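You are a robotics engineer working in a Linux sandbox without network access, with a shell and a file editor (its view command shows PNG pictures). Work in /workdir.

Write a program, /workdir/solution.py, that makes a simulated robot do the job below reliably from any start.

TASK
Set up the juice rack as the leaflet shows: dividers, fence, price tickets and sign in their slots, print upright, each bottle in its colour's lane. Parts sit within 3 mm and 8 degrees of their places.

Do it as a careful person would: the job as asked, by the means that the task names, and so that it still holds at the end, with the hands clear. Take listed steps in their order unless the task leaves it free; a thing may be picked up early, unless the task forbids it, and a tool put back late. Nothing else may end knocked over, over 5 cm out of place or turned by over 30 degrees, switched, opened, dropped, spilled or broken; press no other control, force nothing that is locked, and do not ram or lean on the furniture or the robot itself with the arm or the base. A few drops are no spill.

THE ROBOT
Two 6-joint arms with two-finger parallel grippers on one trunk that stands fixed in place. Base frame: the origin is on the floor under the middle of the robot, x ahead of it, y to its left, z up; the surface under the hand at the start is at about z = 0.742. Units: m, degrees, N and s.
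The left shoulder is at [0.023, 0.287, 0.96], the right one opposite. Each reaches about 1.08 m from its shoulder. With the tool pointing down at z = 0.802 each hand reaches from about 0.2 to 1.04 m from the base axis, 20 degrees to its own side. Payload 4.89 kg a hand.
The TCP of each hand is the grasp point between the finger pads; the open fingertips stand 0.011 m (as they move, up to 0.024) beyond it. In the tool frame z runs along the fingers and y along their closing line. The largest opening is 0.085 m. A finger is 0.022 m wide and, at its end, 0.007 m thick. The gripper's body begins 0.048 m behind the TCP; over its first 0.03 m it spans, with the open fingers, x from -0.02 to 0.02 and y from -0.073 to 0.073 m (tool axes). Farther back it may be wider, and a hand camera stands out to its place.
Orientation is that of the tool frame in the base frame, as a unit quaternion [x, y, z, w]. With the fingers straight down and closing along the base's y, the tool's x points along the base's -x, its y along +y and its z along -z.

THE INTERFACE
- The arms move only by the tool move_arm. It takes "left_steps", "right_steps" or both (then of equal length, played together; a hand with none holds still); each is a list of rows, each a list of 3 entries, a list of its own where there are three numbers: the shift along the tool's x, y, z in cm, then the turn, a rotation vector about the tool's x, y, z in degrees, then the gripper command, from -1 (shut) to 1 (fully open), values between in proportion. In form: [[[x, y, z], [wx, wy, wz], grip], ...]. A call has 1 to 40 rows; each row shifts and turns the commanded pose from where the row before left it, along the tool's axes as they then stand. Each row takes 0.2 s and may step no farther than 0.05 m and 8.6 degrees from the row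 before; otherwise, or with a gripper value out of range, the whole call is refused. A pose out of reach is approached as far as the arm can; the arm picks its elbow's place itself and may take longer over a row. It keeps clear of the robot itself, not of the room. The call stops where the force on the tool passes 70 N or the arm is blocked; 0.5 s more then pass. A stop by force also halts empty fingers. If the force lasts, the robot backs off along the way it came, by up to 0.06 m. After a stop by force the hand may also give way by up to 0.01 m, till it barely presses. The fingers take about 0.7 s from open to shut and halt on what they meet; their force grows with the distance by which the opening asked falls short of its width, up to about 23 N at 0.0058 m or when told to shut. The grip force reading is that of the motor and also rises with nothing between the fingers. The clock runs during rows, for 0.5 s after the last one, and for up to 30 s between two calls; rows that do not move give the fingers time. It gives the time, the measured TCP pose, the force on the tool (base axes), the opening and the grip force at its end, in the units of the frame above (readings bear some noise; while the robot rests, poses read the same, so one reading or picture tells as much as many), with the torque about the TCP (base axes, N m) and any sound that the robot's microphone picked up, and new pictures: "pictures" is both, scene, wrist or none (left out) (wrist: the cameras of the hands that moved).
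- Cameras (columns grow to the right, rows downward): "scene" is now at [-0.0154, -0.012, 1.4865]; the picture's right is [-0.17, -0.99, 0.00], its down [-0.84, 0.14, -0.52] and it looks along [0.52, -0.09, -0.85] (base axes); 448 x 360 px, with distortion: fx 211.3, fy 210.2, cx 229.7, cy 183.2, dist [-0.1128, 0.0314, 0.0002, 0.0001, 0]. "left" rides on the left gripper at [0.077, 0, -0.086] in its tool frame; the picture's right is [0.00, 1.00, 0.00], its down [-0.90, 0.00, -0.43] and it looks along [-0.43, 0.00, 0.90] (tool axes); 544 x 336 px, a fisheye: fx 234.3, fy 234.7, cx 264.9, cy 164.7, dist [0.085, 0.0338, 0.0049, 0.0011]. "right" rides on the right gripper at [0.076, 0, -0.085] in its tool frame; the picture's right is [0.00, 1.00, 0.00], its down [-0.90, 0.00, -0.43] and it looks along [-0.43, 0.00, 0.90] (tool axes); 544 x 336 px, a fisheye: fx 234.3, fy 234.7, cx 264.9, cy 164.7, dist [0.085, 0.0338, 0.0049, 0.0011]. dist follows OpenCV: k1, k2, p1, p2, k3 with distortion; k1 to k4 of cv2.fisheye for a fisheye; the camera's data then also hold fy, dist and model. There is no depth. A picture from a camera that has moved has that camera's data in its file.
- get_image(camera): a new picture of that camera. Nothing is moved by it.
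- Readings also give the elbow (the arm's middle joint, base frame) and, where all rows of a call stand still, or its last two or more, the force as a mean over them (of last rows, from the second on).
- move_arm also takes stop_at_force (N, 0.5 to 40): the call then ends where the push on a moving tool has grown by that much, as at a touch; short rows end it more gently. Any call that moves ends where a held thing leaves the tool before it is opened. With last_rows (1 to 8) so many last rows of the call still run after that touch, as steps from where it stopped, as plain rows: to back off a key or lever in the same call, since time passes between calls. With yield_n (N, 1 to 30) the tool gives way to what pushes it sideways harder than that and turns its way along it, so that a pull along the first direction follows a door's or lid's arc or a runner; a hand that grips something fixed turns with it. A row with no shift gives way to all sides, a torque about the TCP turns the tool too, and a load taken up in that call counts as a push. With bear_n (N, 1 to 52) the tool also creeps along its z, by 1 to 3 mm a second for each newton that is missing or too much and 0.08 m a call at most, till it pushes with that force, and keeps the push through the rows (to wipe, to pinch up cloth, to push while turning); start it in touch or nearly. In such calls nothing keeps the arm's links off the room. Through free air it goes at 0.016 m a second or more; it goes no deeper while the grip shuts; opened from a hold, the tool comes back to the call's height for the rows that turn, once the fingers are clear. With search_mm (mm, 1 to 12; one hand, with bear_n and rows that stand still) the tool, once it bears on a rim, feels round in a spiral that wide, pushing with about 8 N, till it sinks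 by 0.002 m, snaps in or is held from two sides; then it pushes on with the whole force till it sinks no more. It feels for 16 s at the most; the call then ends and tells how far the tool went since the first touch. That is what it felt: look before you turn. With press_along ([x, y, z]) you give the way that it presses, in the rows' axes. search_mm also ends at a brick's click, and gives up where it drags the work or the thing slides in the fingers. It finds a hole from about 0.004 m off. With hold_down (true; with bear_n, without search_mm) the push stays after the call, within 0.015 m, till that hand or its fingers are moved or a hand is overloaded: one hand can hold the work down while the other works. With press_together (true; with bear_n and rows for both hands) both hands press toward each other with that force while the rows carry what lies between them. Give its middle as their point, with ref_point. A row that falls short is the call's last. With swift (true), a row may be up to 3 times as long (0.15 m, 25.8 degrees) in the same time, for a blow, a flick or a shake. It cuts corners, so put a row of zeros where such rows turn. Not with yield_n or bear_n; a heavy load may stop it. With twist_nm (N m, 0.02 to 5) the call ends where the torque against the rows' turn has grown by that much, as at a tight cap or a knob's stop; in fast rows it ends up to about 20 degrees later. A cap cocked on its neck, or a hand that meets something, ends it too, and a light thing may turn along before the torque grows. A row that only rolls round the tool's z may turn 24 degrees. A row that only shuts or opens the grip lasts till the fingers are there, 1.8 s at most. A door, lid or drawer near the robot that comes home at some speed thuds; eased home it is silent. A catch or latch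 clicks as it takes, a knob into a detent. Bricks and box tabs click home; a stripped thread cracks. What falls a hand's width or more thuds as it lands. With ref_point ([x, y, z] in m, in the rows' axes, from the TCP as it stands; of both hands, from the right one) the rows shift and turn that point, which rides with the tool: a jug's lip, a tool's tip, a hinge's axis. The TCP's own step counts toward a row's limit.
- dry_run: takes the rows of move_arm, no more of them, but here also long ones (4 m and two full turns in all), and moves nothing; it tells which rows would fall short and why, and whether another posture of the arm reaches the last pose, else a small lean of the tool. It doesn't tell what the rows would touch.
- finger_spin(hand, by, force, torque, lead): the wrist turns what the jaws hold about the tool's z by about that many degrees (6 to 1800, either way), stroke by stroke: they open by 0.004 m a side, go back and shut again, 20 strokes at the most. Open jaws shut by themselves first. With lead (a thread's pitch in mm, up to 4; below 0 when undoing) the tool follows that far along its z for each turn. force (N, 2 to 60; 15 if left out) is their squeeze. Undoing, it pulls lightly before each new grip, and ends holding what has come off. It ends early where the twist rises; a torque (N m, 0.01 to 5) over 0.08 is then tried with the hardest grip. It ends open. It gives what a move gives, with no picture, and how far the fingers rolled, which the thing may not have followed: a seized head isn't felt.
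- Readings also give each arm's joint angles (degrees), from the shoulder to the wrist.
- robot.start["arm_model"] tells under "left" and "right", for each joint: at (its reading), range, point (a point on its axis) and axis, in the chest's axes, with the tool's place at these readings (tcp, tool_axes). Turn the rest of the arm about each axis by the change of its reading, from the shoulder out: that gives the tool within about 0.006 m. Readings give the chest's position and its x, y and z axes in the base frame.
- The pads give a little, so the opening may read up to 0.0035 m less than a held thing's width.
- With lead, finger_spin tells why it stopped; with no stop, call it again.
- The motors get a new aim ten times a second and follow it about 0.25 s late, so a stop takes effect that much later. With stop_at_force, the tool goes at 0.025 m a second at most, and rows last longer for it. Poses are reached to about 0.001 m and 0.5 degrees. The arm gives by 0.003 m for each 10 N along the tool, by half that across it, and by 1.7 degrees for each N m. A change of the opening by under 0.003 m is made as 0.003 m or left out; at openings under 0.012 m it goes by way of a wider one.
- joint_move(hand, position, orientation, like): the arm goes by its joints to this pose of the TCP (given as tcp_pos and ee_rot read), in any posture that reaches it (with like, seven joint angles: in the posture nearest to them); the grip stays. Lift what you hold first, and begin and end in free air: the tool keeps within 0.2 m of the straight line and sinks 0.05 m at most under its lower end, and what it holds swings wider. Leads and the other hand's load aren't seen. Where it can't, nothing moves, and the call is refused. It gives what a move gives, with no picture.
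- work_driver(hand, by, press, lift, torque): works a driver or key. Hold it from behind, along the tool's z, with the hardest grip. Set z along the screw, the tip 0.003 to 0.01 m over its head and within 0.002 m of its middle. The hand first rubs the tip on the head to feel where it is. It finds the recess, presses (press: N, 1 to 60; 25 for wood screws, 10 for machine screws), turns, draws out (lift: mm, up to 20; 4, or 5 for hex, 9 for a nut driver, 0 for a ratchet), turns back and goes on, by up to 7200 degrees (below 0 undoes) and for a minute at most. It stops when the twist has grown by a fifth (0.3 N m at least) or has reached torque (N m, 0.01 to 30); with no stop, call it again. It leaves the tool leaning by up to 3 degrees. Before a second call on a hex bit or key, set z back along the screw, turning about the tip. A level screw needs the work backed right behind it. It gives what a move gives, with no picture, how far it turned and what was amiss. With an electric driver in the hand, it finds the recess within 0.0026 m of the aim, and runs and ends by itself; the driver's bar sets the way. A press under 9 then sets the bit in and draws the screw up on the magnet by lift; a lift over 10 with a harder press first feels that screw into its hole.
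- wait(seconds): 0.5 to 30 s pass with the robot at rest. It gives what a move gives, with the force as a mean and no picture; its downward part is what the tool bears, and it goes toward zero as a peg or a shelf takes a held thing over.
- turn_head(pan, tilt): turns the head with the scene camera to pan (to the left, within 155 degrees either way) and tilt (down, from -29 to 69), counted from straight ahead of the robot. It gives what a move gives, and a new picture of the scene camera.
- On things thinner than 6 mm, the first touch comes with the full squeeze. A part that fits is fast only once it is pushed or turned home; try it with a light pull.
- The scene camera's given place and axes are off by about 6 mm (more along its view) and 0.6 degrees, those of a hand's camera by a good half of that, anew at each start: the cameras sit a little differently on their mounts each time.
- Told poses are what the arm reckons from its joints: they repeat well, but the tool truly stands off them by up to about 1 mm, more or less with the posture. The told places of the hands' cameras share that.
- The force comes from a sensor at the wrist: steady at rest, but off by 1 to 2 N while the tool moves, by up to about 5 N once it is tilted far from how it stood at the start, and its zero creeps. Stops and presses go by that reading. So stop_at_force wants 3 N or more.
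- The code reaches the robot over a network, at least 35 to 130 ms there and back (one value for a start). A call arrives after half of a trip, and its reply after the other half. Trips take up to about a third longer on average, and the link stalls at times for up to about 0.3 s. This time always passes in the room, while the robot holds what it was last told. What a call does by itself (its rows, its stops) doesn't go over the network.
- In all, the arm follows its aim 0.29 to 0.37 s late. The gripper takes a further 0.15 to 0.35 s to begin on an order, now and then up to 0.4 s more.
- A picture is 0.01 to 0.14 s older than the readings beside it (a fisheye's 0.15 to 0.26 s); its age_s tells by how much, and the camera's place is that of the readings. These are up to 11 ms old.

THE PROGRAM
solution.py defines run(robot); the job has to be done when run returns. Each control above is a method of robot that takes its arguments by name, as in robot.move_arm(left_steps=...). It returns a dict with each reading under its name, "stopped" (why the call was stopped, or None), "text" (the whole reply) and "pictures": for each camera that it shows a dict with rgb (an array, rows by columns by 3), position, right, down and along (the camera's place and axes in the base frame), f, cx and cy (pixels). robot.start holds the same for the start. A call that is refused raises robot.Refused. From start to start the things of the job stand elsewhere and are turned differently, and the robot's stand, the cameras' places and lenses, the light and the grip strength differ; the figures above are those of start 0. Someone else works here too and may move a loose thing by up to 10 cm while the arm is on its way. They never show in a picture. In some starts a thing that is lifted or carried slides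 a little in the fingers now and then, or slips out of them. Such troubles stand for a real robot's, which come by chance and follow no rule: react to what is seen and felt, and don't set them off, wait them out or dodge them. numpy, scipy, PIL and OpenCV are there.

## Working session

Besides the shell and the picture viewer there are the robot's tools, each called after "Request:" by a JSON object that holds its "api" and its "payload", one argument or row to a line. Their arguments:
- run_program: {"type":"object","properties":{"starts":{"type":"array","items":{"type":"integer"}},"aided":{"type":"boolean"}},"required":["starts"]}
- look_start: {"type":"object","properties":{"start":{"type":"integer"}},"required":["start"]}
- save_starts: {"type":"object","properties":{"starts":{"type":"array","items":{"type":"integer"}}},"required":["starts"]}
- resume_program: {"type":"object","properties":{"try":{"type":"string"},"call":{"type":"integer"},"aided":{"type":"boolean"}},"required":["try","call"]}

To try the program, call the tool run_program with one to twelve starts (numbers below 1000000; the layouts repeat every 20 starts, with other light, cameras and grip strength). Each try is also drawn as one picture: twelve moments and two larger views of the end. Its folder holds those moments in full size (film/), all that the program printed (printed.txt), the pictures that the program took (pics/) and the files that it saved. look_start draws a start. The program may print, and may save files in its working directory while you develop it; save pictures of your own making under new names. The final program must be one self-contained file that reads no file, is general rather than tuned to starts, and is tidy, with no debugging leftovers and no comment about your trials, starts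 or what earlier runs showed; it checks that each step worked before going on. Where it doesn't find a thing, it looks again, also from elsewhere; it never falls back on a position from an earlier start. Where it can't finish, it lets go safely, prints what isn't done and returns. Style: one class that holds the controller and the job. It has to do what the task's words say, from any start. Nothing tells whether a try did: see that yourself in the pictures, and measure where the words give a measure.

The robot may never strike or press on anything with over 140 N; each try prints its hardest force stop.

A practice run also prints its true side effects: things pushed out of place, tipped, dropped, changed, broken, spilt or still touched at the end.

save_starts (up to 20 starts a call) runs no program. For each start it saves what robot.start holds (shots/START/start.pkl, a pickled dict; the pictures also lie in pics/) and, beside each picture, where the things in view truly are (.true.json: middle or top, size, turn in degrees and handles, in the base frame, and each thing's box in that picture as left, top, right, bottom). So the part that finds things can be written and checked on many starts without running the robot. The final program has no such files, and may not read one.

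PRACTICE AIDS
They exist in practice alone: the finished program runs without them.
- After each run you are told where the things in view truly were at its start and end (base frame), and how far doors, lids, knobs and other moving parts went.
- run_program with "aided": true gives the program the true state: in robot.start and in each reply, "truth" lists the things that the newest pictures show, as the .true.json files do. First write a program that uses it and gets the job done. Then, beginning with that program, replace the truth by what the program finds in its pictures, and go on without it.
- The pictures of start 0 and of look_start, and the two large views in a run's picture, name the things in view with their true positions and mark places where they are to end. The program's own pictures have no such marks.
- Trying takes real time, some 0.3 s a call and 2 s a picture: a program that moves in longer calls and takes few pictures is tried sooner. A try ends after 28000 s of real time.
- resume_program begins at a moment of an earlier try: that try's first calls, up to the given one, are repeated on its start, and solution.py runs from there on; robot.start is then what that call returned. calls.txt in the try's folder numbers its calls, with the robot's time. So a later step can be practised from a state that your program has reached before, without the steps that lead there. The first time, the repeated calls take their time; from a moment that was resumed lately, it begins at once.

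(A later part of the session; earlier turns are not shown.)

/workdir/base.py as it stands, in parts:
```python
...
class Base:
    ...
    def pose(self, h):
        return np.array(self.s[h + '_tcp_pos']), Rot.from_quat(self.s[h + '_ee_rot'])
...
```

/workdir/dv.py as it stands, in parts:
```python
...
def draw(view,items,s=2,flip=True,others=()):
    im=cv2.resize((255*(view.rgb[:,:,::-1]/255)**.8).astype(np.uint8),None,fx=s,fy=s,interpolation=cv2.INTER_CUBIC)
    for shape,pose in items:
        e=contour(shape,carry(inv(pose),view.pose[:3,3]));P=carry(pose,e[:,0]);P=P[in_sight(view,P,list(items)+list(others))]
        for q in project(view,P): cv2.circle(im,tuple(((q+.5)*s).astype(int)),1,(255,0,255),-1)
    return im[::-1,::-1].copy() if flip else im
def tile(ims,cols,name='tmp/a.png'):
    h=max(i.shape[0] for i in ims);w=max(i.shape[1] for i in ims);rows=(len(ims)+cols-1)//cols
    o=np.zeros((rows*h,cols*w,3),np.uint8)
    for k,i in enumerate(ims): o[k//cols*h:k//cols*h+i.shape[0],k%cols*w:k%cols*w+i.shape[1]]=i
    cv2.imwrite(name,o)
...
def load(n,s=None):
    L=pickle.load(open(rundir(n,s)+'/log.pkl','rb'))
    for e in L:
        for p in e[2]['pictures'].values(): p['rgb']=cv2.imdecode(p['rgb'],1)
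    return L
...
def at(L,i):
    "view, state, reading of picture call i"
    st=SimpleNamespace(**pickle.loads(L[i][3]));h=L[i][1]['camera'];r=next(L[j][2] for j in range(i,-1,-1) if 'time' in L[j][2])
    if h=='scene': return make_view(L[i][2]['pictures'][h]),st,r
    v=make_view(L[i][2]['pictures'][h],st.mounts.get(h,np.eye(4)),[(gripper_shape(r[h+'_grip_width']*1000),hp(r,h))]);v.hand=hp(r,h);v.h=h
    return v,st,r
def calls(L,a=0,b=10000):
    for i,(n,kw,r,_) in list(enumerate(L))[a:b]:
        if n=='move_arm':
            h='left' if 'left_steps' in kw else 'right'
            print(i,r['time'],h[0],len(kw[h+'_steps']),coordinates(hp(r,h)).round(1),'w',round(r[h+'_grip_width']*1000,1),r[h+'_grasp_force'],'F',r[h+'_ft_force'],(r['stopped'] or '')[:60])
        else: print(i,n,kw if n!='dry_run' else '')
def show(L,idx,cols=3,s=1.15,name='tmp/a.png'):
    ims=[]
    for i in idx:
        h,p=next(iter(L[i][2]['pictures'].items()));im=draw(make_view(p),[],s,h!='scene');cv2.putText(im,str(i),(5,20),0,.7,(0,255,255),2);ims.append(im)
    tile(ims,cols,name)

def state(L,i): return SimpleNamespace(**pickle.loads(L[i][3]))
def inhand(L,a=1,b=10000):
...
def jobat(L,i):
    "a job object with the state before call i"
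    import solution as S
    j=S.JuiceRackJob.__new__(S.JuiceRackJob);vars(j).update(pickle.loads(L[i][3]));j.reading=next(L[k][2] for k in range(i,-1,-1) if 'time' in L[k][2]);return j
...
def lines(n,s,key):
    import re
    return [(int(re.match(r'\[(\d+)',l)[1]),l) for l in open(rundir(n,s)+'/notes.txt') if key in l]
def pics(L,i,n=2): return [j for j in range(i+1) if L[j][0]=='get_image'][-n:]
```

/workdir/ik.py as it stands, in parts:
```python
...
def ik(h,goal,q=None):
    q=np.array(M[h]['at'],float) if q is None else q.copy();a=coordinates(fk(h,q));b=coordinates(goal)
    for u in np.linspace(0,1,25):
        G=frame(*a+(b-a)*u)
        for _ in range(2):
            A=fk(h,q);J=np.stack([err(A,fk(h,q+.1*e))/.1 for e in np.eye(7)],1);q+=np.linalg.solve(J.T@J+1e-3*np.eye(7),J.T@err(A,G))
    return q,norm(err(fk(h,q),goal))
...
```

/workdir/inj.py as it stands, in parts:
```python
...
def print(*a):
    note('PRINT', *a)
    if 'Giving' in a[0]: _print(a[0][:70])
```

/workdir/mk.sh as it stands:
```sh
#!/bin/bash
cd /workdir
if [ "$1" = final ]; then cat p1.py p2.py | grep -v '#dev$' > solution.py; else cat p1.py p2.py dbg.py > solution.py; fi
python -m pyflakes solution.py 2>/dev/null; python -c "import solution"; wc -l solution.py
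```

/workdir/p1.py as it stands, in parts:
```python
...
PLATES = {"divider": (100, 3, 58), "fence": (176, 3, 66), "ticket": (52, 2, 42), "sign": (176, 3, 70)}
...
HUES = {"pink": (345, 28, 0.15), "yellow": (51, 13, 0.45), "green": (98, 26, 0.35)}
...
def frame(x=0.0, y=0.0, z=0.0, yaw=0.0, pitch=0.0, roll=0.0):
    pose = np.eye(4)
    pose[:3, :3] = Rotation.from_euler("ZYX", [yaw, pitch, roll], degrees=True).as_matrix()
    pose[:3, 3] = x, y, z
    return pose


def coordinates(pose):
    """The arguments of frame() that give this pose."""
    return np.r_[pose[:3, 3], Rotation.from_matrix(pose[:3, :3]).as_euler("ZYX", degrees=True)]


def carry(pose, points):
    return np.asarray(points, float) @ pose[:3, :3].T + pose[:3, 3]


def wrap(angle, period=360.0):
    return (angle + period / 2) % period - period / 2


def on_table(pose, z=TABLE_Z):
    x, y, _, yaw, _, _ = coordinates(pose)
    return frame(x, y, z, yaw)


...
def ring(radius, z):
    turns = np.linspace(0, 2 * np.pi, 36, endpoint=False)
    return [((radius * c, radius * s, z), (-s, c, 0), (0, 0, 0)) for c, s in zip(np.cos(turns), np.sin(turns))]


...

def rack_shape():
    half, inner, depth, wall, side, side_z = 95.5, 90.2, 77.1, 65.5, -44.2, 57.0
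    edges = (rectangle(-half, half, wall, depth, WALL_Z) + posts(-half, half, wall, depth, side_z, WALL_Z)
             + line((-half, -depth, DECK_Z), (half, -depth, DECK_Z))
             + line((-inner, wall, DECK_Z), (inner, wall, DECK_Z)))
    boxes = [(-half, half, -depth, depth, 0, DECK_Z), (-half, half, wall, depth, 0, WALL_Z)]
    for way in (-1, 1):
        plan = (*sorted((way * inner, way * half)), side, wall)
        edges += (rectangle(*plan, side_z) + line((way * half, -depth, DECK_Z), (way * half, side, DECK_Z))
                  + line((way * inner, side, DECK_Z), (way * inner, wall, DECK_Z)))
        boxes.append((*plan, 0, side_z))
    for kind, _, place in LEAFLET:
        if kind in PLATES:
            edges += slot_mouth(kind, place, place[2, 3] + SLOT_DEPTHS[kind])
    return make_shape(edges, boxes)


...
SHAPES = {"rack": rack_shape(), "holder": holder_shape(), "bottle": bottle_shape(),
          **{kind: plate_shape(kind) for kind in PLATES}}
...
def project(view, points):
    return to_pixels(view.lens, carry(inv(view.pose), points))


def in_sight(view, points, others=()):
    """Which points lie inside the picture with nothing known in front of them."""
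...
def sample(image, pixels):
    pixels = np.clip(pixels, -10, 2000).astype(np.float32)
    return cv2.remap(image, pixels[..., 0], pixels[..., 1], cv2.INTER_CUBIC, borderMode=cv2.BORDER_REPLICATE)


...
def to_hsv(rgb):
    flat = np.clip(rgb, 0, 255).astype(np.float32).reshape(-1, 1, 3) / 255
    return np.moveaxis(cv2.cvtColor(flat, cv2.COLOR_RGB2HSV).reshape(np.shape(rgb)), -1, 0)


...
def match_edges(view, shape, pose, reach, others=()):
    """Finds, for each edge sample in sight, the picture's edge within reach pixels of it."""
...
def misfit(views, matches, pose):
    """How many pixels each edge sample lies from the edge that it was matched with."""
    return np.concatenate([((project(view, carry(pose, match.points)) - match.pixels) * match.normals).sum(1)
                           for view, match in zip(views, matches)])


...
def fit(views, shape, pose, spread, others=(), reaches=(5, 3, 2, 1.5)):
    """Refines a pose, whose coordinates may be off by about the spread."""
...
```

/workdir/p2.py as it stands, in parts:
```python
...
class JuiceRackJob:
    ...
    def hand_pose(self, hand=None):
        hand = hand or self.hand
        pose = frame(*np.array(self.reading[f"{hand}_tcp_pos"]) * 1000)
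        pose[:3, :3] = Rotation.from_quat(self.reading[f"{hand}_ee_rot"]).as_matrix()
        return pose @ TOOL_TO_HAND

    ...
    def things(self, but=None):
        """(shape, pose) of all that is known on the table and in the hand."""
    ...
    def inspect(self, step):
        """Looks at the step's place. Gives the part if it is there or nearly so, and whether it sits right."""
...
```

```bash
cd /workdir && cat > n.sh <<'E'
#!/bin/bash
echo "== $2"; awk -F'[][]' "\$2>=$3 && \$2<=$4" /workdir/runs/0$1_start$2/notes.txt | grep -v 'survey rack' | sed 's/  */ /g; s/STOP stopped in row/S/; s/(left hand): the force on the tool changed.*//;s/(right hand): the force on the tool changed.*//' | grep -v '^\[[0-9]*\] S [0-9]* $' | cut -c1-${W:-150}
E
chmod +x n.sh; ./n.sh 26 46 182 262 | grep -v 'holder \[\|sign \['; ./n.sh 26 40 262 283; python - <<'E'
import os;os.chdir('/workdir')
from dv import *
L=load(26,42);show(L,[i for i in range(4,16) if L[i][0]=='get_image'][:3]+[132,136,140],3,1)
E
```

```text
== 46
[182] INJECT green ticket lift
[182] PRINT green ticket: [injected lift]
[191] ticket [-0.13 1.51 0.1 0. -0. 1.83] 0.87 0.82 pink
[191] ticket [ 0.87 0.22 -0.01 -0.06 -0. 0.43] 0.82 0.72 green
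[191] ticket [-0.14 -1.07 0.03 -0.03 -0. -1.63] 0.85 0.73 yellow
[193] track rack [0.88 0. 0.08 0. ] 0.84 0.87
[195] check [-2.01 0.01 5.53 -0.03 0.01 4.83] 0.59 0.52 False None TRUE [-98.4 246.4 -1. ] 0 [0.746, 0.788]
[195] green ticket grip 6.0 [ 0. 0.35 52.24 0. 0. -0.43] 11.58
[197] green ticket seen [ 0.02 0.2 0. -0.15 0. 0.05] 0.68 0.0 green
[199] width 1.9
[202] track rack [-0.6 -0.3 0.01 0.02] 0.75 0.81
[204] track rack [ 0.57 0.4 0.05 -0.02] 0.67 0.66
[204] above None [ 5.28 20.25] [-0.2, -0.1, 0.2] TRUE [-4. -8.1 40. ] 15 [0.786, 0.83]
[205] floor None [ 4.16 -5.05] [-0.6, 0.1, 0.2] TRUE [-2.9 -9. 15. ] 16 [0.761, 0.805]
[206] end False [-8.84 -4.35] [-1.1, 0.1, -0.2] TRUE [10.1 -8.7 16. ] 16 [0.762, 0.806]
[206] PRINT green ticket: the slot's end was not felt
[212] track rack [ 0.24 -0.03 0.07 0.02] 0.75 0.8
[214] track rack [0.37 0.17 0.06 0.17] 0.54 0.73
[214] above None [ 3.58 19.95] [-0.4, -0.2, 0.2] TRUE [-0.9 -8.2 36. ] 15 [0.782, 0.825]
[215] floor None [ 4. -4.05] [-0.4, 0.3, 0.3] TRUE [-1.9 -7.3 12. ] 15 [0.758, 0.801]
[216] end False [-8.4 -3.05] [-0.9, 0.4, 0.1] TRUE [11.1 -6.9 12. ] 15 [0.759, 0.802]
[216] PRINT green ticket: the slot's end was not felt
[222] track rack [ 0.13 -0.29 0.05 -0. ] 0.77 0.84
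[224] track rack [ 0.55 -0.04 0.03 0.05] 0.64 0.65
[224] above None [ 5.3 19.95] [-0.4, 0.1, -0.1] TRUE [-3.1 -7. 36. ] 15 [0.782, 0.825]
[225] floor None [ 4.88 -4.15] [-0.1, 0.5, 0.7] TRUE [-2.1 -7. 11. ] 15 [0.758, 0.801]
[226] end False [-7.85 -3.25] [-0.5, 0.2, 0.1] TRUE [ 9.9 -7.7 12. ] 15 [0.759, 0.802]
[226] PRINT green ticket: the slot's end was not felt
[232] track rack [ 0.27 -0.2 0.02 -0.03] 0.77 0.81
[234] track rack [ 0.12 -0.06 0.03 0.14] 0.54 0.65
[234] above None [ 3.81 20.35] [0.1, -0.2, -0.3] TRUE [-1.8 -7. 36. ] 15 [0.782, 0.825]
[235] floor None [ 3.75 -4.45] [-0.5, -0.1, 0.1] TRUE [-1.9 -6. 11. ] 15 [0.758, 0.801]
[236] end False [-8.77 -3.25] [-0.5, 0.0, -0.2] TRUE [11.2 -6.7 12. ] 15 [0.759, 0.802]
[236] PRINT green ticket: the slot's end was not felt
[242] track rack [ 0.11 -0.28 0.04 0.03] 0.79 0.83
[244] track rack [ 0.35 0.27 0.05 -0.01] 0.73 0.76
[244] above None [ 5.22 19.95] [-0.3, 0.3, -0.1] TRUE [-2.7 -9.1 36. ] 15 [0.782, 0.825]
[245] floor None [ 4.33 -3.95] [-1.3, 0.0, 1.8] TRUE [-1.7 -8.1 12. ] 15 [0.758, 0.801]
[246] end False [-7.88 -2.55] [-0.4, 0.1, -0.5] TRUE [10.2 -7.8 13. ] 15 [0.759, 0.802]
[246] PRINT green ticket: the slot's end was not felt
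[252] track rack [ 0.24 -0.3 0.03 0.04] 0.77 0.81
[254] track rack [0.49 0.32 0.09 0.01] 0.66 0.71
[254] above None [ 3.91 20.15] [-0.1, 0.0, -0.3] TRUE [-2. -8.1 32. ] 15 [0.779, 0.822]
[255] floor None [ 3.99 -3.15] [0.9, 0.5, 0.1] TRUE [-2. -6.1 9. ] 16 [0.756, 0.798]
[256] end True [ 1.88 -2.85] [-1.4, 0.7, -0.6] TRUE [-0. -6.1 9. ] 16 [0.756, 0.799]
[257] down True [ 5.21 -6.45] [-0.4, 1.3, -0.3] TRUE [-1. -5.1 6. ] 16 [0.752, 0.795]
[262] track rack [-0.15 -0.18 0.01 -0.05] 0.78 0.83
== 40
[263] track rack [ 0.13 0.26 -0.22 0.11] 0.74 0.74
[263] check [ 0.23 0.97 -0.01 -0. 0. 0. ] 0.84 0.68 True pink TRUE [-0.1 0.9 -0.5] 0 [0.758, 0.873]
[264] green ticket grip 6.0 [ 0. -1.23 52.22 0. 0. 1.52] 11.69
[266] track holder [-0.05 -0.07 -0.03 -0. ] 0.79 0.87
[266] green ticket seen [ 0.22 -0.41 0. 0.36 0. 0.56] 0.77 0.21 None
[268] width 2.2
[271] track rack [-0.5 0.22 0.02 -0.13] 0.58 0.74
[273] track rack [-0.08 0.13 0.05 -0.02] 0.45 0.68
[273] above None [ 3.81 19.93] [1.0, -0.7, 0.2] TRUE [-2.4 -3.6 22. ] 15 [0.768, 0.812]
[274] floor None [4.01 9.13] [1.0, -0.4, 1.1] TRUE [-2.3 -4.6 12. ] 16 [0.758, 0.801]
[275] end True [-1.06 9.53] [-0.6, -0.2, 0.5] TRUE [ 2.7 -4.1 12. ] 16 [0.758, 0.802]
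[276] down True [1.64 8.03] [1.5, 0.2, 1.0] TRUE [ 2.7 -4.1 10. ] 16 [0.758, 0.799]
[281] track rack [ 0.33 -0.33 -0.02 0.09] 0.68 0.76
[283] check [ 1.99 0.06 4.99 -0.75 -10.86 4.45] 0.52 0.34 False None TRUE [ 1.9 -28. -17. ] 114 [0.742, 0.761]
[283] PRINT green ticket: it is not seen sitting in its place
```

View /workdir/tmp/a.png

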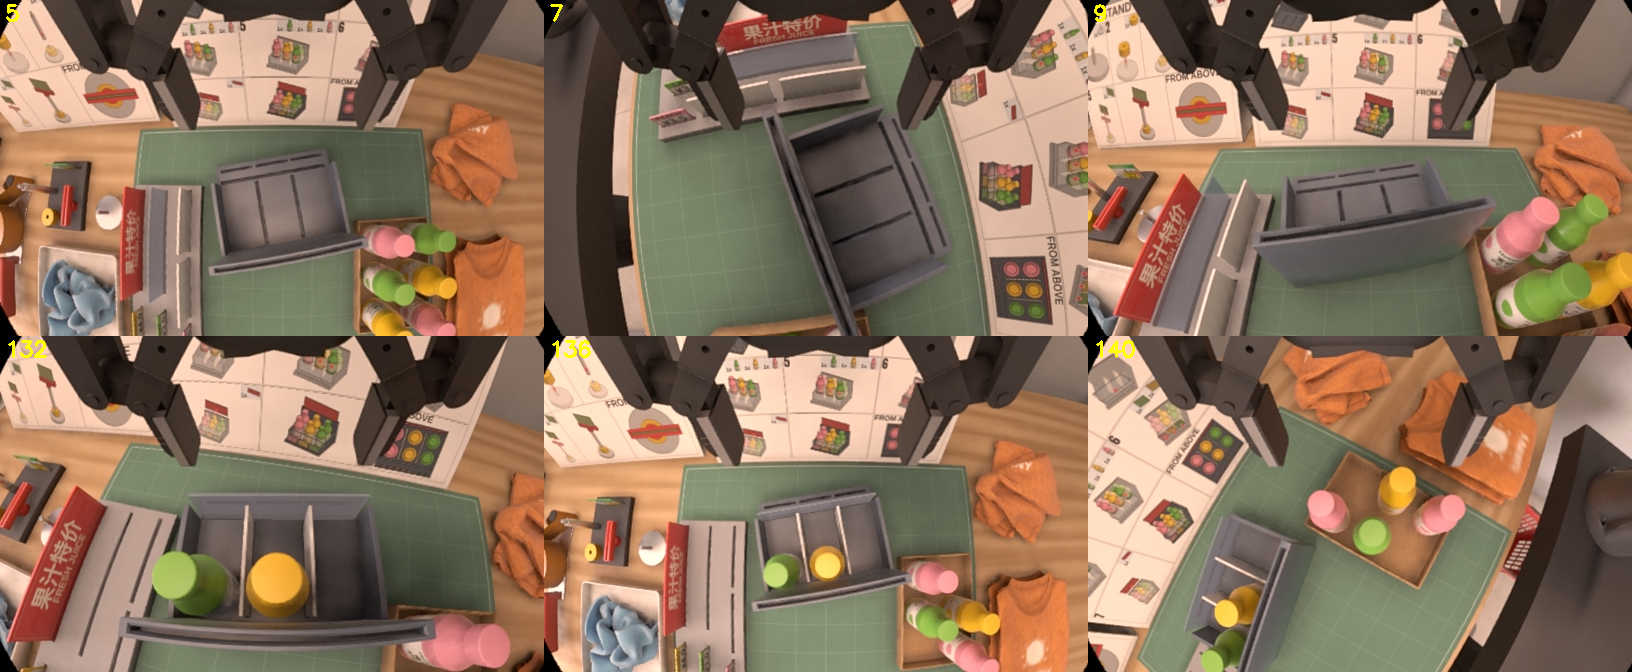

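```bash
cd /workdir && cat > t12.py <<'E'
from dv import *
from multiprocessing import Pool
def one(d):
    n,s=int(d[5:8]),d.split('start')[1];L=load(n,s);out=[];ref={}
    for i,e in enumerate(L):
        if e[0]!='get_image' or e[1]['camera']=='scene': continue
        v,st,r=at(L,i)
        if not hasattr(st,'rack') or getattr(st.rack,'pose',None) is None or v.h not in st.mounts: continue
        if v.h not in ref:
            P=carry(st.rack.pose,[(x,y,16) for x in (-70,-50,-10,10,50,70) for y in (-35,-20,0,20)]);c=[]
            for j in pics(L,i-1,4):
                w=at(L,j)[0];w.pose=w.told@st.mounts[v.h];Q=P[in_sight(w,P+(0,0,.5),[(SHAPES['rack'],st.rack.pose)])]
                if len(Q): c+=list(sample(w.rgb,project(w,Q)[None])[0])
            c=np.median(np.array(c)/np.mean(c,1,keepdims=True),0);ref[v.h]=c
        items=[(p.kind,p.colour,p.pose) for p in st.stock if p.colour]+[(p.kind,p.colour,st.rack.pose@p.place) for p in st.placed if p.colour]
        oth=[(SHAPES[p.kind],p.pose) for p in st.stock]+[(SHAPES[p.kind],st.rack.pose@p.place) for p in st.placed]+[(SHAPES['rack'],st.rack.pose)]
        if st.held: continue
        for k,c,p in items:
            if norm((p-v.pose)[:3,3])>(450 if k=='bottle' else 330): continue
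            pts=[e[0] for e in ring(9,115.2)[::4]]+[e[0] for e in ring(19,85)[::4]] if k=='bottle' else [(x,y,z) for x in range(-22,23,4) for y,z in [(0,42)]+[(a,42-b) for a in (-1,1) for b in (.5,2,4)]]
            Q=carry(p,pts);Q=Q[in_sight(v,Q,oth)]
            if len(Q)>8: out.append((int(s),v.h,k,c,np.median(sample(v.rgb,project(v,Q)[None])[0],0),ref[v.h]))
    return out
if __name__=='__main__':
    D=[d for d in sorted(glob.glob('runs/0*')) if int(d[5:8]) in (16,17,22,26)]
    with Pool(2) as p: O=sum(p.map(one,D,1),[])
    pickle.dump(O,open('tmp/t12.pkl','wb'))
E
OMP_NUM_THREADS=1 python t12.py; python - <<'E'
import os;os.chdir('/workdir')
from dv import *
O=pickle.load(open('tmp/t12.pkl','rb'));R=np.array(list({(o[0],o[1]):o[5] for o in O}.values()));print(len(R),R.mean(0),R.min(0),R.max(0));m=R.mean(0)
for k in ('bottle','ticket'):
  for c in HUES:
    A=[o for o in O if o[2]==k and o[3]==c]
    for wb in (0,1):
        h,s,v=to_hsv(np.array([o[4]*(m/o[5])**wb for o in A]));h=HUES[c][0]+wrap(h-HUES[c][0])
        print(k,c,wb,len(A),np.percentile(h,[.3,2,50,98,99.7]).round(),np.percentile(s,[.3,2,50]))
E
python - <<'E'
import os;os.chdir('/workdir')
import glob,re,numpy as np
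from collections import defaultdict
np.set_printoptions(suppress=True,precision=1,linewidth=170)
D=defaultdict(list)
for f in sorted(glob.glob('runs/02[26]*/notes.txt')+glob.glob('runs/016*/notes.txt')):
    k=None
    for l in open(f):
        m=re.match(r'\[\d+\] (?:\w+ )?(\w+) seen',l)
        if m: k=m[1]
        m=re.match(r'\[(\d+)\] +above None \[(.*?)\].*TRUE \[(.*?)\] (\d+)',l)
        if m and k: a=np.array(m[2].split(),float);t=np.array(m[3].split(),float);D[k].append((f[5:16],m[1],np.array([abs(t[0]),t[1],t[2]-a[1],int(m[4])])));k=None
for k,v in D.items():
    A=np.array([x[2] for x in v]);med=np.median(A,0);print(k,len(v),med,[(x[0],x[1],x[2].round().tolist()) for x in v if abs(x[2]-med)[[0,2,3]].max()>3])
E
```

```text
53 [0.92 1.   1.07] [0.84 0.98 0.99] [1.   1.03 1.16]
bottle pink 0 1308 [341. 342. 353. 362. 375.] [0.16 0.23 0.37]
bottle pink 1 1308 [326. 341. 352. 364. 375.] [0.11 0.19 0.37]
bottle yellow 0 1283 [38. 41. 46. 55. 60.] [0.47 0.61 0.79]
bottle yellow 1 1283 [39. 41. 45. 57. 64.] [0.46 0.6  0.79]
bottle green 0 1297 [ 72.  77.  96. 102. 107.] [0.4  0.47 0.61]
bottle green 1 1297 [ 67.  74.  95. 101. 104.] [0.39 0.48 0.61]
ticket pink 0 511 [266. 320. 353. 367. 381.] [0.05 0.11 0.29]
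ticket pink 1 511 [288. 338. 352. 365. 379.] [0.04 0.11 0.29]
ticket yellow 0 408 [31. 39. 44. 55. 90.] [0.04 0.27 0.59]
ticket yellow 1 408 [32. 38. 44. 51. 56.] [0.1  0.32 0.59]
ticket green 0 607 [ 86.  90. 101. 148. 177.] [0.12 0.17 0.41]
ticket green 1 607 [ 92.  94. 101. 136. 150.] [0.07 0.16 0.41]
divider 33 [ 1.1 -0.5  5.1  6. ] [('022_start11', '24', [1.0, -1.0, -8.0, 6.0]), ('022_start9/', '75', [2.0, 1.0, 1.0, 7.0]), ('022_start9/', '169', [2.0, -0.0, 4.0, 174.0]), ('026_start57', '33', [1.0, 1.0, 0.0, 6.0])]
fence 18 [ 2.2 -0.1  5.8  4. ] [('022_start5/', '82', [2.0, -0.0, 12.0, 0.0]), ('026_start49', '184', [4.0, -0.0, -5.0, 4.0])]
ticket 28 [ 3.1 -4.7  8.3 15. ] [('022_start5/', '228', [4.0, -6.0, 5.0, 15.0]), ('026_start40', '273', [2.0, -4.0, 2.0, 15.0]), ('026_start46', '204', [4.0, -8.0, 20.0, 15.0])]
sign 8 [ 1.  -0.1  6.6  5. ] []
```

```bash
cd /workdir && ./mk.sh && python - <<'E'
import os;os.chdir('/workdir')
from dv import *
import re
L=load(26,51);ims=[]
for i in (79,81):
    j=jobat(L,i);v=at(L,i)[0];R=state(L,i+1).rack.pose
    m=match_edges(v,SHAPES['rack'],R,1.5,j.things(j.rack));e=misfit([v],[m],R)
    im=draw(v,[],3,False)
    for p,f,x in zip(m.pixels,m.found,e): cv2.circle(im,tuple(((p+.5)*3).astype(int)),2,(0,0,255) if not f else (0,255,0) if abs(x)<.7 else (0,255,255),-1)
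    ims.append(im[::-1,::-1][100:,200:1400][:,:].copy())
tile([cv2.resize(i,None,fx=.7,fy=.7,interpolation=cv2.INTER_AREA) for i in ims],2)
for i in (21,33,35,50,52,60,70,79,81,89,99,108,110): print(i,coordinates(state(L,i+1).rack.pose)[:4])
from collections import defaultdict
D=defaultdict(list);Q=defaultdict(list)
for f in sorted(glob.glob('runs/02[26]*/notes.txt')+glob.glob('runs/01[67]*/notes.txt')):
    k=None
    for l in open(f):
        m=re.match(r'\[\d+\] (?:\w+ )?(\w+) seen',l)
        if m: k=m[1]
        m=re.match(r'\[(\d+)\] +track rack \[(.*?)\] (\S+)',l)
        if m: q=float(m[3]),norm(np.array(m[2].split(),float)[:2])
        m=re.match(r'\[(\d+)\] +floor None \[(.*?)\]',l)
        if m and k: D[k].append(float(m[2].split()[1]));Q[k].append(q);k=None
for k,v in D.items(): print(k,np.sort(v).round(1).tolist());print('  q',np.percentile(Q[k],[0,5,25,50,75,95,100],axis=0).T)
E
```

```text
1212 solution.py
21 [ 511.55   -1.36  742.14 -173.48]
33 [ 512.13   -1.81  742.   -173.45]
35 [ 512.13   -1.81  742.   -173.45]
50 [ 511.75   -1.72  742.   -173.45]
52 [ 512.28   -1.64  742.   -173.38]
60 [ 511.93   -2.    742.   -173.4 ]
70 [ 511.77   -2.08  742.   -173.45]
79 [ 511.59   -1.8   742.   -173.38]
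81 [ 512.67   -1.77  742.   -173.37]
89 [ 511.77   -1.63  742.   -173.44]
99 [ 511.86   -1.99  742.   -173.43]
108 [ 511.62   -1.85  742.   -173.38]
110 [ 512.43   -1.87  742.   -173.43]
divider [-1.4, -1.0, -0.5, -0.4, -0.4, -0.3, -0.3, -0.3, -0.2, -0.1, -0.1, -0.1, -0.1, -0.1, -0.1, -0.1, -0.1, -0.0, -0.0, -0.0, 0.0, 0.1, 0.1, 0.1, 0.1, 0.1, 0.1, 0.1, 0.2, 0.2, 0.2, 0.2, 0.3, 0.3, 0.4, 0.4, 0.5, 0.5, 1.3, 4.1, 5.1, 5.3, 9.4, 9.4, 13.0, 13.3, 16.1]
  q [[0.11 0.24 0.39 0.51 0.65 0.75 0.92]
 [0.01 0.07 0.17 0.28 0.51 0.94 1.27]]
fence [-3.0, -2.0, -1.2, -1.1, -0.4, -0.3, -0.3, -0.2, -0.2, -0.2, -0.1, -0.0, -0.0, 0.0, 0.1, 0.1, 0.2, 0.2, 0.2, 0.2, 0.2, 0.2, 0.2, 1.4, 10.1]
  q [[0.37 0.48 0.6  0.66 0.71 0.84 0.89]
 [0.07 0.1  0.23 0.37 0.46 0.61 1.13]]
ticket [-5.0, -1.3, -0.7, -0.5, -0.2, -0.1, 0.0, 0.1, 0.1, 0.1, 0.2, 0.2, 0.2, 0.2, 0.2, 0.3, 0.4, 0.4, 0.4, 0.4, 0.4, 0.5, 0.5, 0.5, 0.5, 0.5, 0.5, 0.5, 0.6, 0.6, 0.7, 0.7, 0.7, 0.8, 0.8, 0.9, 1.3, 1.4, 1.6, 1.7, 1.7, 1.9, 2.0, 2.2, 3.5, 3.7, 4.2, 4.3, 5.0, 9.0, 9.1, 11.5]
  q [[0.11 0.29 0.47 0.54 0.66 0.7  0.76]
 [0.08 0.13 0.22 0.31 0.47 0.67 1.2 ]]
sign [-1.2, -1.1, -0.6, -0.3, -0.2, -0.2, -0.2, -0.2, -0.1, -0.1, -0.0, 0.1, 0.1, 1.3, 6.9]
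  q [[0.32 0.37 0.47 0.58 0.71 0.81 0.92]
 [0.07 0.12 0.19 0.24 0.27 0.85 1.15]]
```

View /workdir/tmp/a.png

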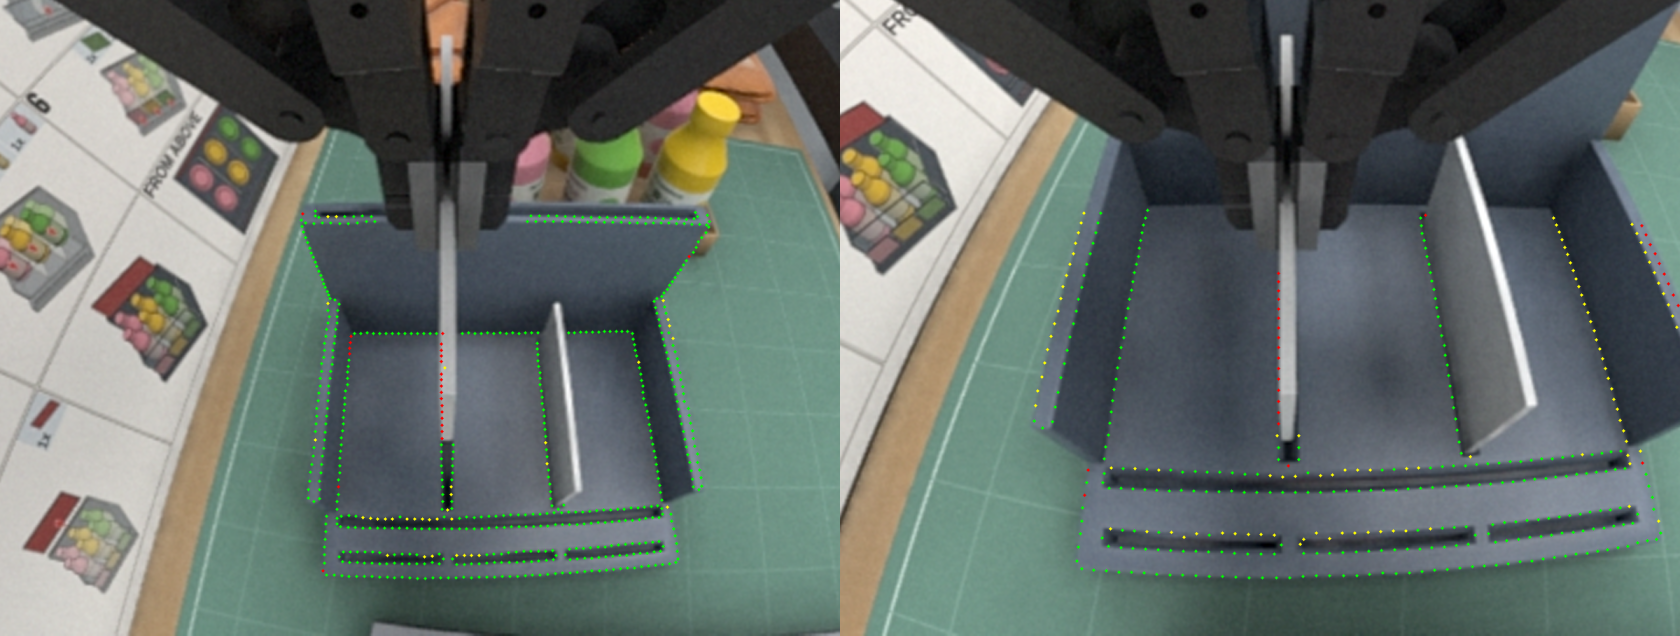

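```bash
cd /workdir && cat > t13.py <<'E'
from dv import *
from multiprocessing import Pool
def one(d):
    n,s=int(d[5:8]),d.split('start')[1];L=load(n,s);out=[]
    for i,l in lines(n,s,'above None'):
        j=jobat(L,i);v=at(L,i)[0];H=j.hand_pose()
        if norm((H-j.rack.pose)[:2,3])>130: continue
        row=[]
        for sp in ((1,1,.1,.5,0,0),(1,1,1.5,.5,0,0)):
            r=fit([v],SHAPES['rack'],j.rack.pose,sp,j.things(j.rack),(3,2,1.5));p=carry(inv(j.rack.pose),np.r_[H[:2,3],758 if j.held.kind!='sign' else 867])
            dd=(carry(r.pose,p)-carry(j.rack.pose,p))@on_table(H)[:3,:3];row+=[*dd,r.quality,r.share]
        out.append((s,j.held.kind,row))
    return out
if __name__=='__main__':
    D=[d for d in sorted(glob.glob('runs/0*')) if int(d[5:8]) in (22,26)]
    with Pool(2) as p: O=sum(p.map(one,D,1),[])
    for k in PLATES:
        A=np.array([o[2] for o in O if o[1]==k]);print(k,len(A));print(A.mean(0),A.std(0),abs(A).max(0),sep='\n')
    for s in sorted({o[0] for o in O}): print(s,np.array([o[2][7] for o in O if o[0]==s]).round(1))
E
OMP_NUM_THREADS=1 python t13.py; grep calib runs/026_start51/notes.txt
```

```text
divider 34
[0.16 0.17 0.11 0.5  0.7  0.11 0.15 0.63 0.65 0.75]
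[0.36 0.3  0.05 0.17 0.1  0.32 0.25 0.29 0.13 0.1 ]
[1.3  1.07 0.23 0.8  0.85 1.28 0.83 1.13 0.84 0.89]
fence 13
[ 0.02  0.03 -0.01  0.62  0.72  0.02  0.06 -0.01  0.68  0.74]
[0.28 0.25 0.08 0.11 0.05 0.27 0.27 0.31 0.06 0.06]
[0.44 0.54 0.17 0.79 0.81 0.44 0.53 0.62 0.79 0.83]
ticket 33
[0.12 0.14 0.02 0.54 0.71 0.08 0.09 0.05 0.58 0.73]
[0.35 0.31 0.05 0.13 0.06 0.35 0.34 0.38 0.11 0.07]
[1.3  0.84 0.16 0.73 0.85 1.27 0.87 1.43 0.8  0.87]
sign 6
[-0.1  -0.08 -0.    0.54  0.68 -0.12 -0.08 -0.32  0.56  0.7 ]
[0.4  0.28 0.   0.13 0.11 0.39 0.27 0.51 0.13 0.1 ]
[0.91 0.59 0.01 0.75 0.88 0.89 0.58 1.28 0.81 0.89]
0 [0.7]
11 [0.3 0.4]
14 [0.6]
4 [0.6]
40 [ 0.6  0.6 -0.6  0.5 -0. ]
42 [0.8 0.8 0.3]
43 [ 0.2 -0.1 -0.2 -0.5 -0.6 -0.9 -0.1 -1.3]
46 [ 0.6  0.2  0.1  0.2  0.4  0.1  0.1  0.2  0.4  0.1  0.3 -0.5]
48 [0.3 0.8 0.1 0.1]
49 [ 1.1  0.5  0.   0.3  0.2  0.3  0.2  0.3 -0.3]
5 [ 0.4  0.4 -0.   0.2  0.3]
50 [ 0.3  0.4 -0.2 -0.  -0.3 -0.4  0.3]
51 [ 0.9  1.1  1.1  0.9 -0.2  0.  -0.   0.1  0.2]
53 [ 0.8  0.9  0.1  0.1 -1.4 -0.3]
57 [0.8 0.7]
7 [0.6 0.6 0.6 0.4 0.5 0.1 0.2]
9 [ 0.9  0.8  0.5 -0. ]
[11] calib right [0.85, 0.85, 0.84, 0.88] [-0.46 -1.01  2.7  -0.26  0.2  -0.33] [ 510.42   -0.8   741.96 -173.48    0.      0.  ] 0.8
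[20] calib left [0.85, 0.91, 0.8, 0.74] [ 1.78  3.91  2.65  0.08 -0.18  0.15] [ 511.55   -1.36  742.14 -173.48    0.      0.  ] 0.75
```

```bash
cd /workdir && cat > t14.py <<'E'
from dv import *
import p1,inspect
from multiprocessing import Pool
C=[]
for d in sorted(glob.glob('runs/026*')):
    n,s=int(d[5:8]),d.split('start')[1];L=load(n,s)
    for i,l in lines(n,s,'track rack')[:22]:
        j=jobat(L,i);v=at(L,i)[0];C.append((v,j.rack.pose,j.things(j.rack)))
    del L
src=inspect.getsource(p1.rack_shape);base=[95.5, 90.2, 77.1, 65.5, -44.2, 57.0]
def ev(p):
    g=dict(vars(p1));exec(src.replace('95.5, 90.2, 77.1, 65.5, -44.2, 57.0',str(list(p))[1:-1]),g);sh=g['rack_shape']()
    R=[fit([v],sh,P,(1,1,.1,.5,0,0),o,(2,1.5)) for v,P,o in C];return p,round(np.mean([r.share for r in R]),4),round(np.mean([r.quality for r in R]),4)
P=[base]+[[b+d*(i==k) for i,b in enumerate(base)] for k in (0,1,2,3,5) for d in (-.5,.5)]+[[96,90.5,77.1,65.5,-44.2,57],[95.5,90.5,77.1,65.5,-44.2,58]]
with Pool(2) as p: print(len(C),*p.map(ev,P),sep='\n')
E
OMP_NUM_THREADS=1 python t14.py
```

```text
237
([95.5, 90.2, 77.1, 65.5, -44.2, 57.0], np.float64(0.7982), np.float64(0.7103))
([95.0, 90.2, 77.1, 65.5, -44.2, 57.0], np.float64(0.7824), np.float64(0.67))
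([96.0, 90.2, 77.1, 65.5, -44.2, 57.0], np.float64(0.7841), np.float64(0.6696))
([95.5, 89.7, 77.1, 65.5, -44.2, 57.0], np.float64(0.7591), np.float64(0.6172))
([95.5, 90.7, 77.1, 65.5, -44.2, 57.0], np.float64(0.7896), np.float64(0.6947))
([95.5, 90.2, 76.6, 65.5, -44.2, 57.0], np.float64(0.786), np.float64(0.702))
([95.5, 90.2, 77.6, 65.5, -44.2, 57.0], np.float64(0.7614), np.float64(0.675))
([95.5, 90.2, 77.1, 65.0, -44.2, 57.0], np.float64(0.7795), np.float64(0.6811))
([95.5, 90.2, 77.1, 66.0, -44.2, 57.0], np.float64(0.7776), np.float64(0.6925))
([95.5, 90.2, 77.1, 65.5, -44.2, 56.5], np.float64(0.7813), np.float64(0.6676))
([95.5, 90.2, 77.1, 65.5, -44.2, 57.5], np.float64(0.8074), np.float64(0.7315))
([96, 90.5, 77.1, 65.5, -44.2, 57], np.float64(0.7877), np.float64(0.6787))
([95.5, 90.5, 77.1, 65.5, -44.2, 58], np.float64(0.7904), np.float64(0.685))
```

```bash
cd /workdir && python - <<'E'
import os;os.chdir('/workdir')
from dv import *
L=load(26,46);inhand(L,197,206)
L=load(26,40);inhand(L,268,275)
L=load(26,48);calls(L,286,302);print(L[298][2]['text'].split('left_elbow')[1][:900]);print(L[301][2]['stopped']);calls(L,324,329);print(L[328][2]['stopped'])
E
./n.sh 26 48 286 304
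```

```text
200 438.1 ticket z 814.9 off [-1.2  0.1 11.8] tilt 0 [0.774, 0.816] w 1.9 F [0.3, 0.1, -0.2] 
201 443.5 ticket z 944.5 off [-1.5 -0.2 12.4] tilt 15 [0.904, 0.948] w 1.9 F [-0.3, 0.4, -0.2] 
203 450.0 ticket z 827.2 off [-1.1 -0.1 11.7] tilt 15 [0.786, 0.83] w 1.9 F [-0.2, -0.1, 0.2] 
205 453.9 ticket z 801.9 off [-1.  -0.3 12.1] tilt 16 [0.761, 0.805] w 1.9 F [-0.6, 0.1, 0.2] 
269 667.8 ticket z 814.4 off [ 0.3 -0.4  0.3] tilt 1 [0.762, 0.804] w 2.2 F [1.1, -0.1, -0.2] 
270 673.5 ticket z 944.0 off [ 1.1 -0.2 -2.4] tilt 15 [0.888, 0.933] w 2.2 F [0.5, -0.1, -0.4] 
272 679.9 ticket z 826.9 off [ 0.6 -0.  -6.6] tilt 15 [0.768, 0.812] w 2.2 F [1.0, -0.7, 0.2] 
274 682.4 ticket z 816.1 off [ 0.7  0.1 -5.8] tilt 16 [0.758, 0.801] w 2.2 F [1.0, -0.4, 1.1] stopped in row 9 (left hand): the force on the too
286 get_image {'camera': 'left'}
287 674.0 l 26 [483.1 182.6 918.5 -88.1 -14.9   0.2] w 47.9 0.0 F [-0.2, 1.5, -0.2] 
288 681.2 l 32 [482.8 183.8 772.9 -88.  -14.9  -0. ] w 47.9 0.1 F [-0.9, 1.5, 0.1] 
289 683.9 l 12 [483.3 182.5 765.5 -88.  -14.9  -0. ] w 47.9 0.0 F [-0.8, 1.6, 0.7] stopped in row 10 (left hand): the force on the tool changed
290 686.5 l 6 [483.4 182.6 766.4 -88.  -14.9  -0. ] w 42.0 8.9 F [-1.2, 1.6, 2.3] 
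291 688.7 l 7 [482.9 182.9 784.6 -88.  -14.9  -0. ] w 42.0 8.5 F [-0.2, 1.8, -0.9] 
292 694.8 l 27 [ 424.2   90.  1044.3 -175.8  -10.7   46.1] w 42.0 9.2 F [-0.8, 3.6, -1.5] 
293 698.3 r 13 [ 413.4    1.2 1094.8   15.4    0.2   44.9] w 12.1 0.1 F [-4.6, -0.2, 0.7] 
294 get_image {'camera': 'right'}
295 702.3 r 15 [ 402.6   44.2 1050.1   14.9    0.    45. ] w 12.1 0.1 F [-5.4, 0.5, -0.6] 
296 703.6 r 1 [ 402.7   44.4 1049.1   14.9    0.    45. ] w 2.0 24.4 F [-5.6, 0.4, 0.0] 
297 704.8 l 1 [ 424.4   89.8 1044.1 -175.8  -10.7   46.1] w 50.8 0.1 F [-0.6, 3.4, -1.0] 
298 706.4 l 4 [ 428.1  120.7 1074.2 -175.1  -10.5   45.7] w 50.8 0.0 F [-0.9, 3.2, -1.4] 
299 714.0 l 34 [ 376.3  203.5 1006.4   20.4   -9.8    0.2] w 85.2 0.0 F [0.3, 0.4, -0.3] 
300 get_image {'camera': 'left'}
301 717.8 l 9 [ 403.8   98.8 1032.9    2.6   10.9   -2.6] w 85.2 0.0 F [-0.4, 4.9, -0.4] stopped in row 7 (right hand): the force on the tool passed 
: [-0.0302, 0.4109, 1.375]
left hand out of reach, approached as far as the arm can: row 4 (row 4: joint 6 at its end (1 is at the shoulder); short by 0.016 m and 0.0 degrees)
right_tcp_pos: [0.4027, 0.0445, 1.049]
right_ee_rot: [-0.12, 0.916, 0.379, -0.05]
right_ft_force: [-5.3, 0.0, -0.3]
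right_moment: [0.0, -0.53, -0.51]
right_grip_width: 0.002
right_grasp_force: 25.2
right_joint angles: [21.8, 2.8, 0.0, 113.8, 123.3, 45.5, 9.7]
right_elbow: [0.077, -0.4059, 1.3838]
left joints allow a turn about the tool's z of: [0.0, -350.0]
chest position: [0.0001, 0.0002, 0.9601]
chest axes: [[1.0, 0.0, 0.0], [0.0, 1.0, 0.0], [0.0, 0.0, 1.0]]
head pan, tilt: [7.8, 58.8]
stopped in row 7 (right hand): the force on the tool passed its limit at 82 N (the readings are from after the stop) (hand on the other arm); the commanded pose is now the measured one
324 777.4 l 7 [386.5 280.2 920.6 -24.1 -15.2   0.1] w 85.2 0.1 F [-0.1, 1.5, 0.2] 
325 get_image {'camera': 'left'}
326 781.5 l 16 [501.5 249.  918.9  46.   15.1   0.2] w 85.2 0.1 F [-1.0, 0.5, -0.4] 
327 get_image {'camera': 'left'}
328 801.7 l 12 [410.4  51.3 916.8  -1.7  17.3  -3.3] w 85.2 0.1 F [0.2, 0.9, -0.6] stopped in row 8 (right hand): the held thing left the tool;
stopped in row 8 (right hand): the held thing left the tool; the commanded pose is now the measured one
== 48
[286] seek [485.7 83.7 758. ] [462.76 161.93 743. 91.89 0. 90. ] TRUE [0.4 0. 0.3] 90 [0.742, 0.744]
[286] recover 1 0
[289] pinch True [ 0.03 0.2 -0.07 0.07 0.13 0.01] [-0.8, 1.6, 0.7]
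[290] width 42.0 8.9 [-1.2, 1.6, 2.3]
[291] width 42.0 8.5 TRUE [ 0.1 -0.2 0.7] 90 [0.76, 0.762]
[292] offer 42.0 TRUE [0.9 0. 0.5] 45 [1.012, 1.044]
[292] yellow ticket grip -140.44 [-12. 0. 52.24 0. 0. -0. ] 2.6
[294] yellow ticket seen [ 0.1 0.54 0. -0.2 0. -0.29] 0.89 0.06 yellow
[296] width 2.0
[298] TEXT left hand out of reach, approached as far as the arm can: row 4 (row 4: joint 6 at its end (1 is at the shoulder); short by 0.016 m and 0.0
[298] PRINT yellow ticket: the arm fell short
[301] S 7 (right hand): the force on the tool passed its limit at 82 N (the readings are from after the
[301] PRINT yellow ticket: stopped in row 7 (right hand): the force on the tool passed its limit at 82 N (the readings are from after the stop) (hand 
```

```bash
cd /workdir && python - <<'E'
import os;os.chdir('/workdir')
from ik import *
print(M['left']['range'],M['right']['range'])
for x,y,yaw,roll,pitch in ((400,0,15,45,0),(400,0,0,45,0),(400,-30,0,45,0),(500,0,0,45,0),(500,0,0,50,0),(580,0,0,50,0),(400,0,0,50,0),(450,0,0,50,-20)):
    O=frame(x,y,1012,yaw,pitch,roll);q,e=ik('right',O@frame(z=55));s=f'{x,y,yaw,roll,pitch} R{q[4:6].round()} L'
    for spin in (0,90,-90,-179):
        for p in (15,-15):
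            q,e=ik('left',O@frame(0,20,30,roll=-90)@frame(yaw=spin,pitch=p)@frame(z=40));s+=f' {q[5]:.0f}/{q[6]:.0f}'
    print(s)
E
```

```text
[[-170.0, 170.0], [-95.0, 112.0], [0.0, 0.0], [2.0, 164.0], [-66.0, 273.0], [-170.0, 170.0], [-175.0, 175.0]] [[-170.0, 170.0], [-95.0, 112.0], [0.0, 0.0], [2.0, 164.0], [-66.0, 273.0], [-170.0, 170.0], [-175.0, 175.0]]
(400, 0, 15, 45, 0) R[110.  45.] L 44/25 70/56 39/134 67/134 67/-46 39/-46 70/-123 43/-154
(400, 0, 0, 45, 0) R[129.  46.] L 44/4 56/36 31/106 62/116 62/-64 31/-74 56/-143 43/184
(400, -30, 0, 45, 0) R[122.  45.] L 43/9 59/41 32/114 63/120 63/-60 32/-66 59/-138 43/190
(500, 0, 0, 45, 0) R[127.  46.] L 44/0 53/32 31/102 62/111 62/-69 31/-78 54/-147 44/181
(500, 0, 0, 50, 0) R[129.  41.] L 48/4 59/31 36/104 67/113 67/-67 36/-76 59/-148 48/185
(580, 0, 0, 50, 0) R[126.  40.] L 49/2 58/29 36/102 66/110 66/-70 36/-78 58/-150 48/183
(400, 0, 0, 50, 0) R[131.  41.] L 48/8 62/36 36/108 68/118 68/-62 36/-72 62/-143 48/189
(450, 0, 0, 50, -20) R[158.  44.] L 54/9 69/32 40/106 77/117 77/-63 40/-74 69/-147 53/190
```

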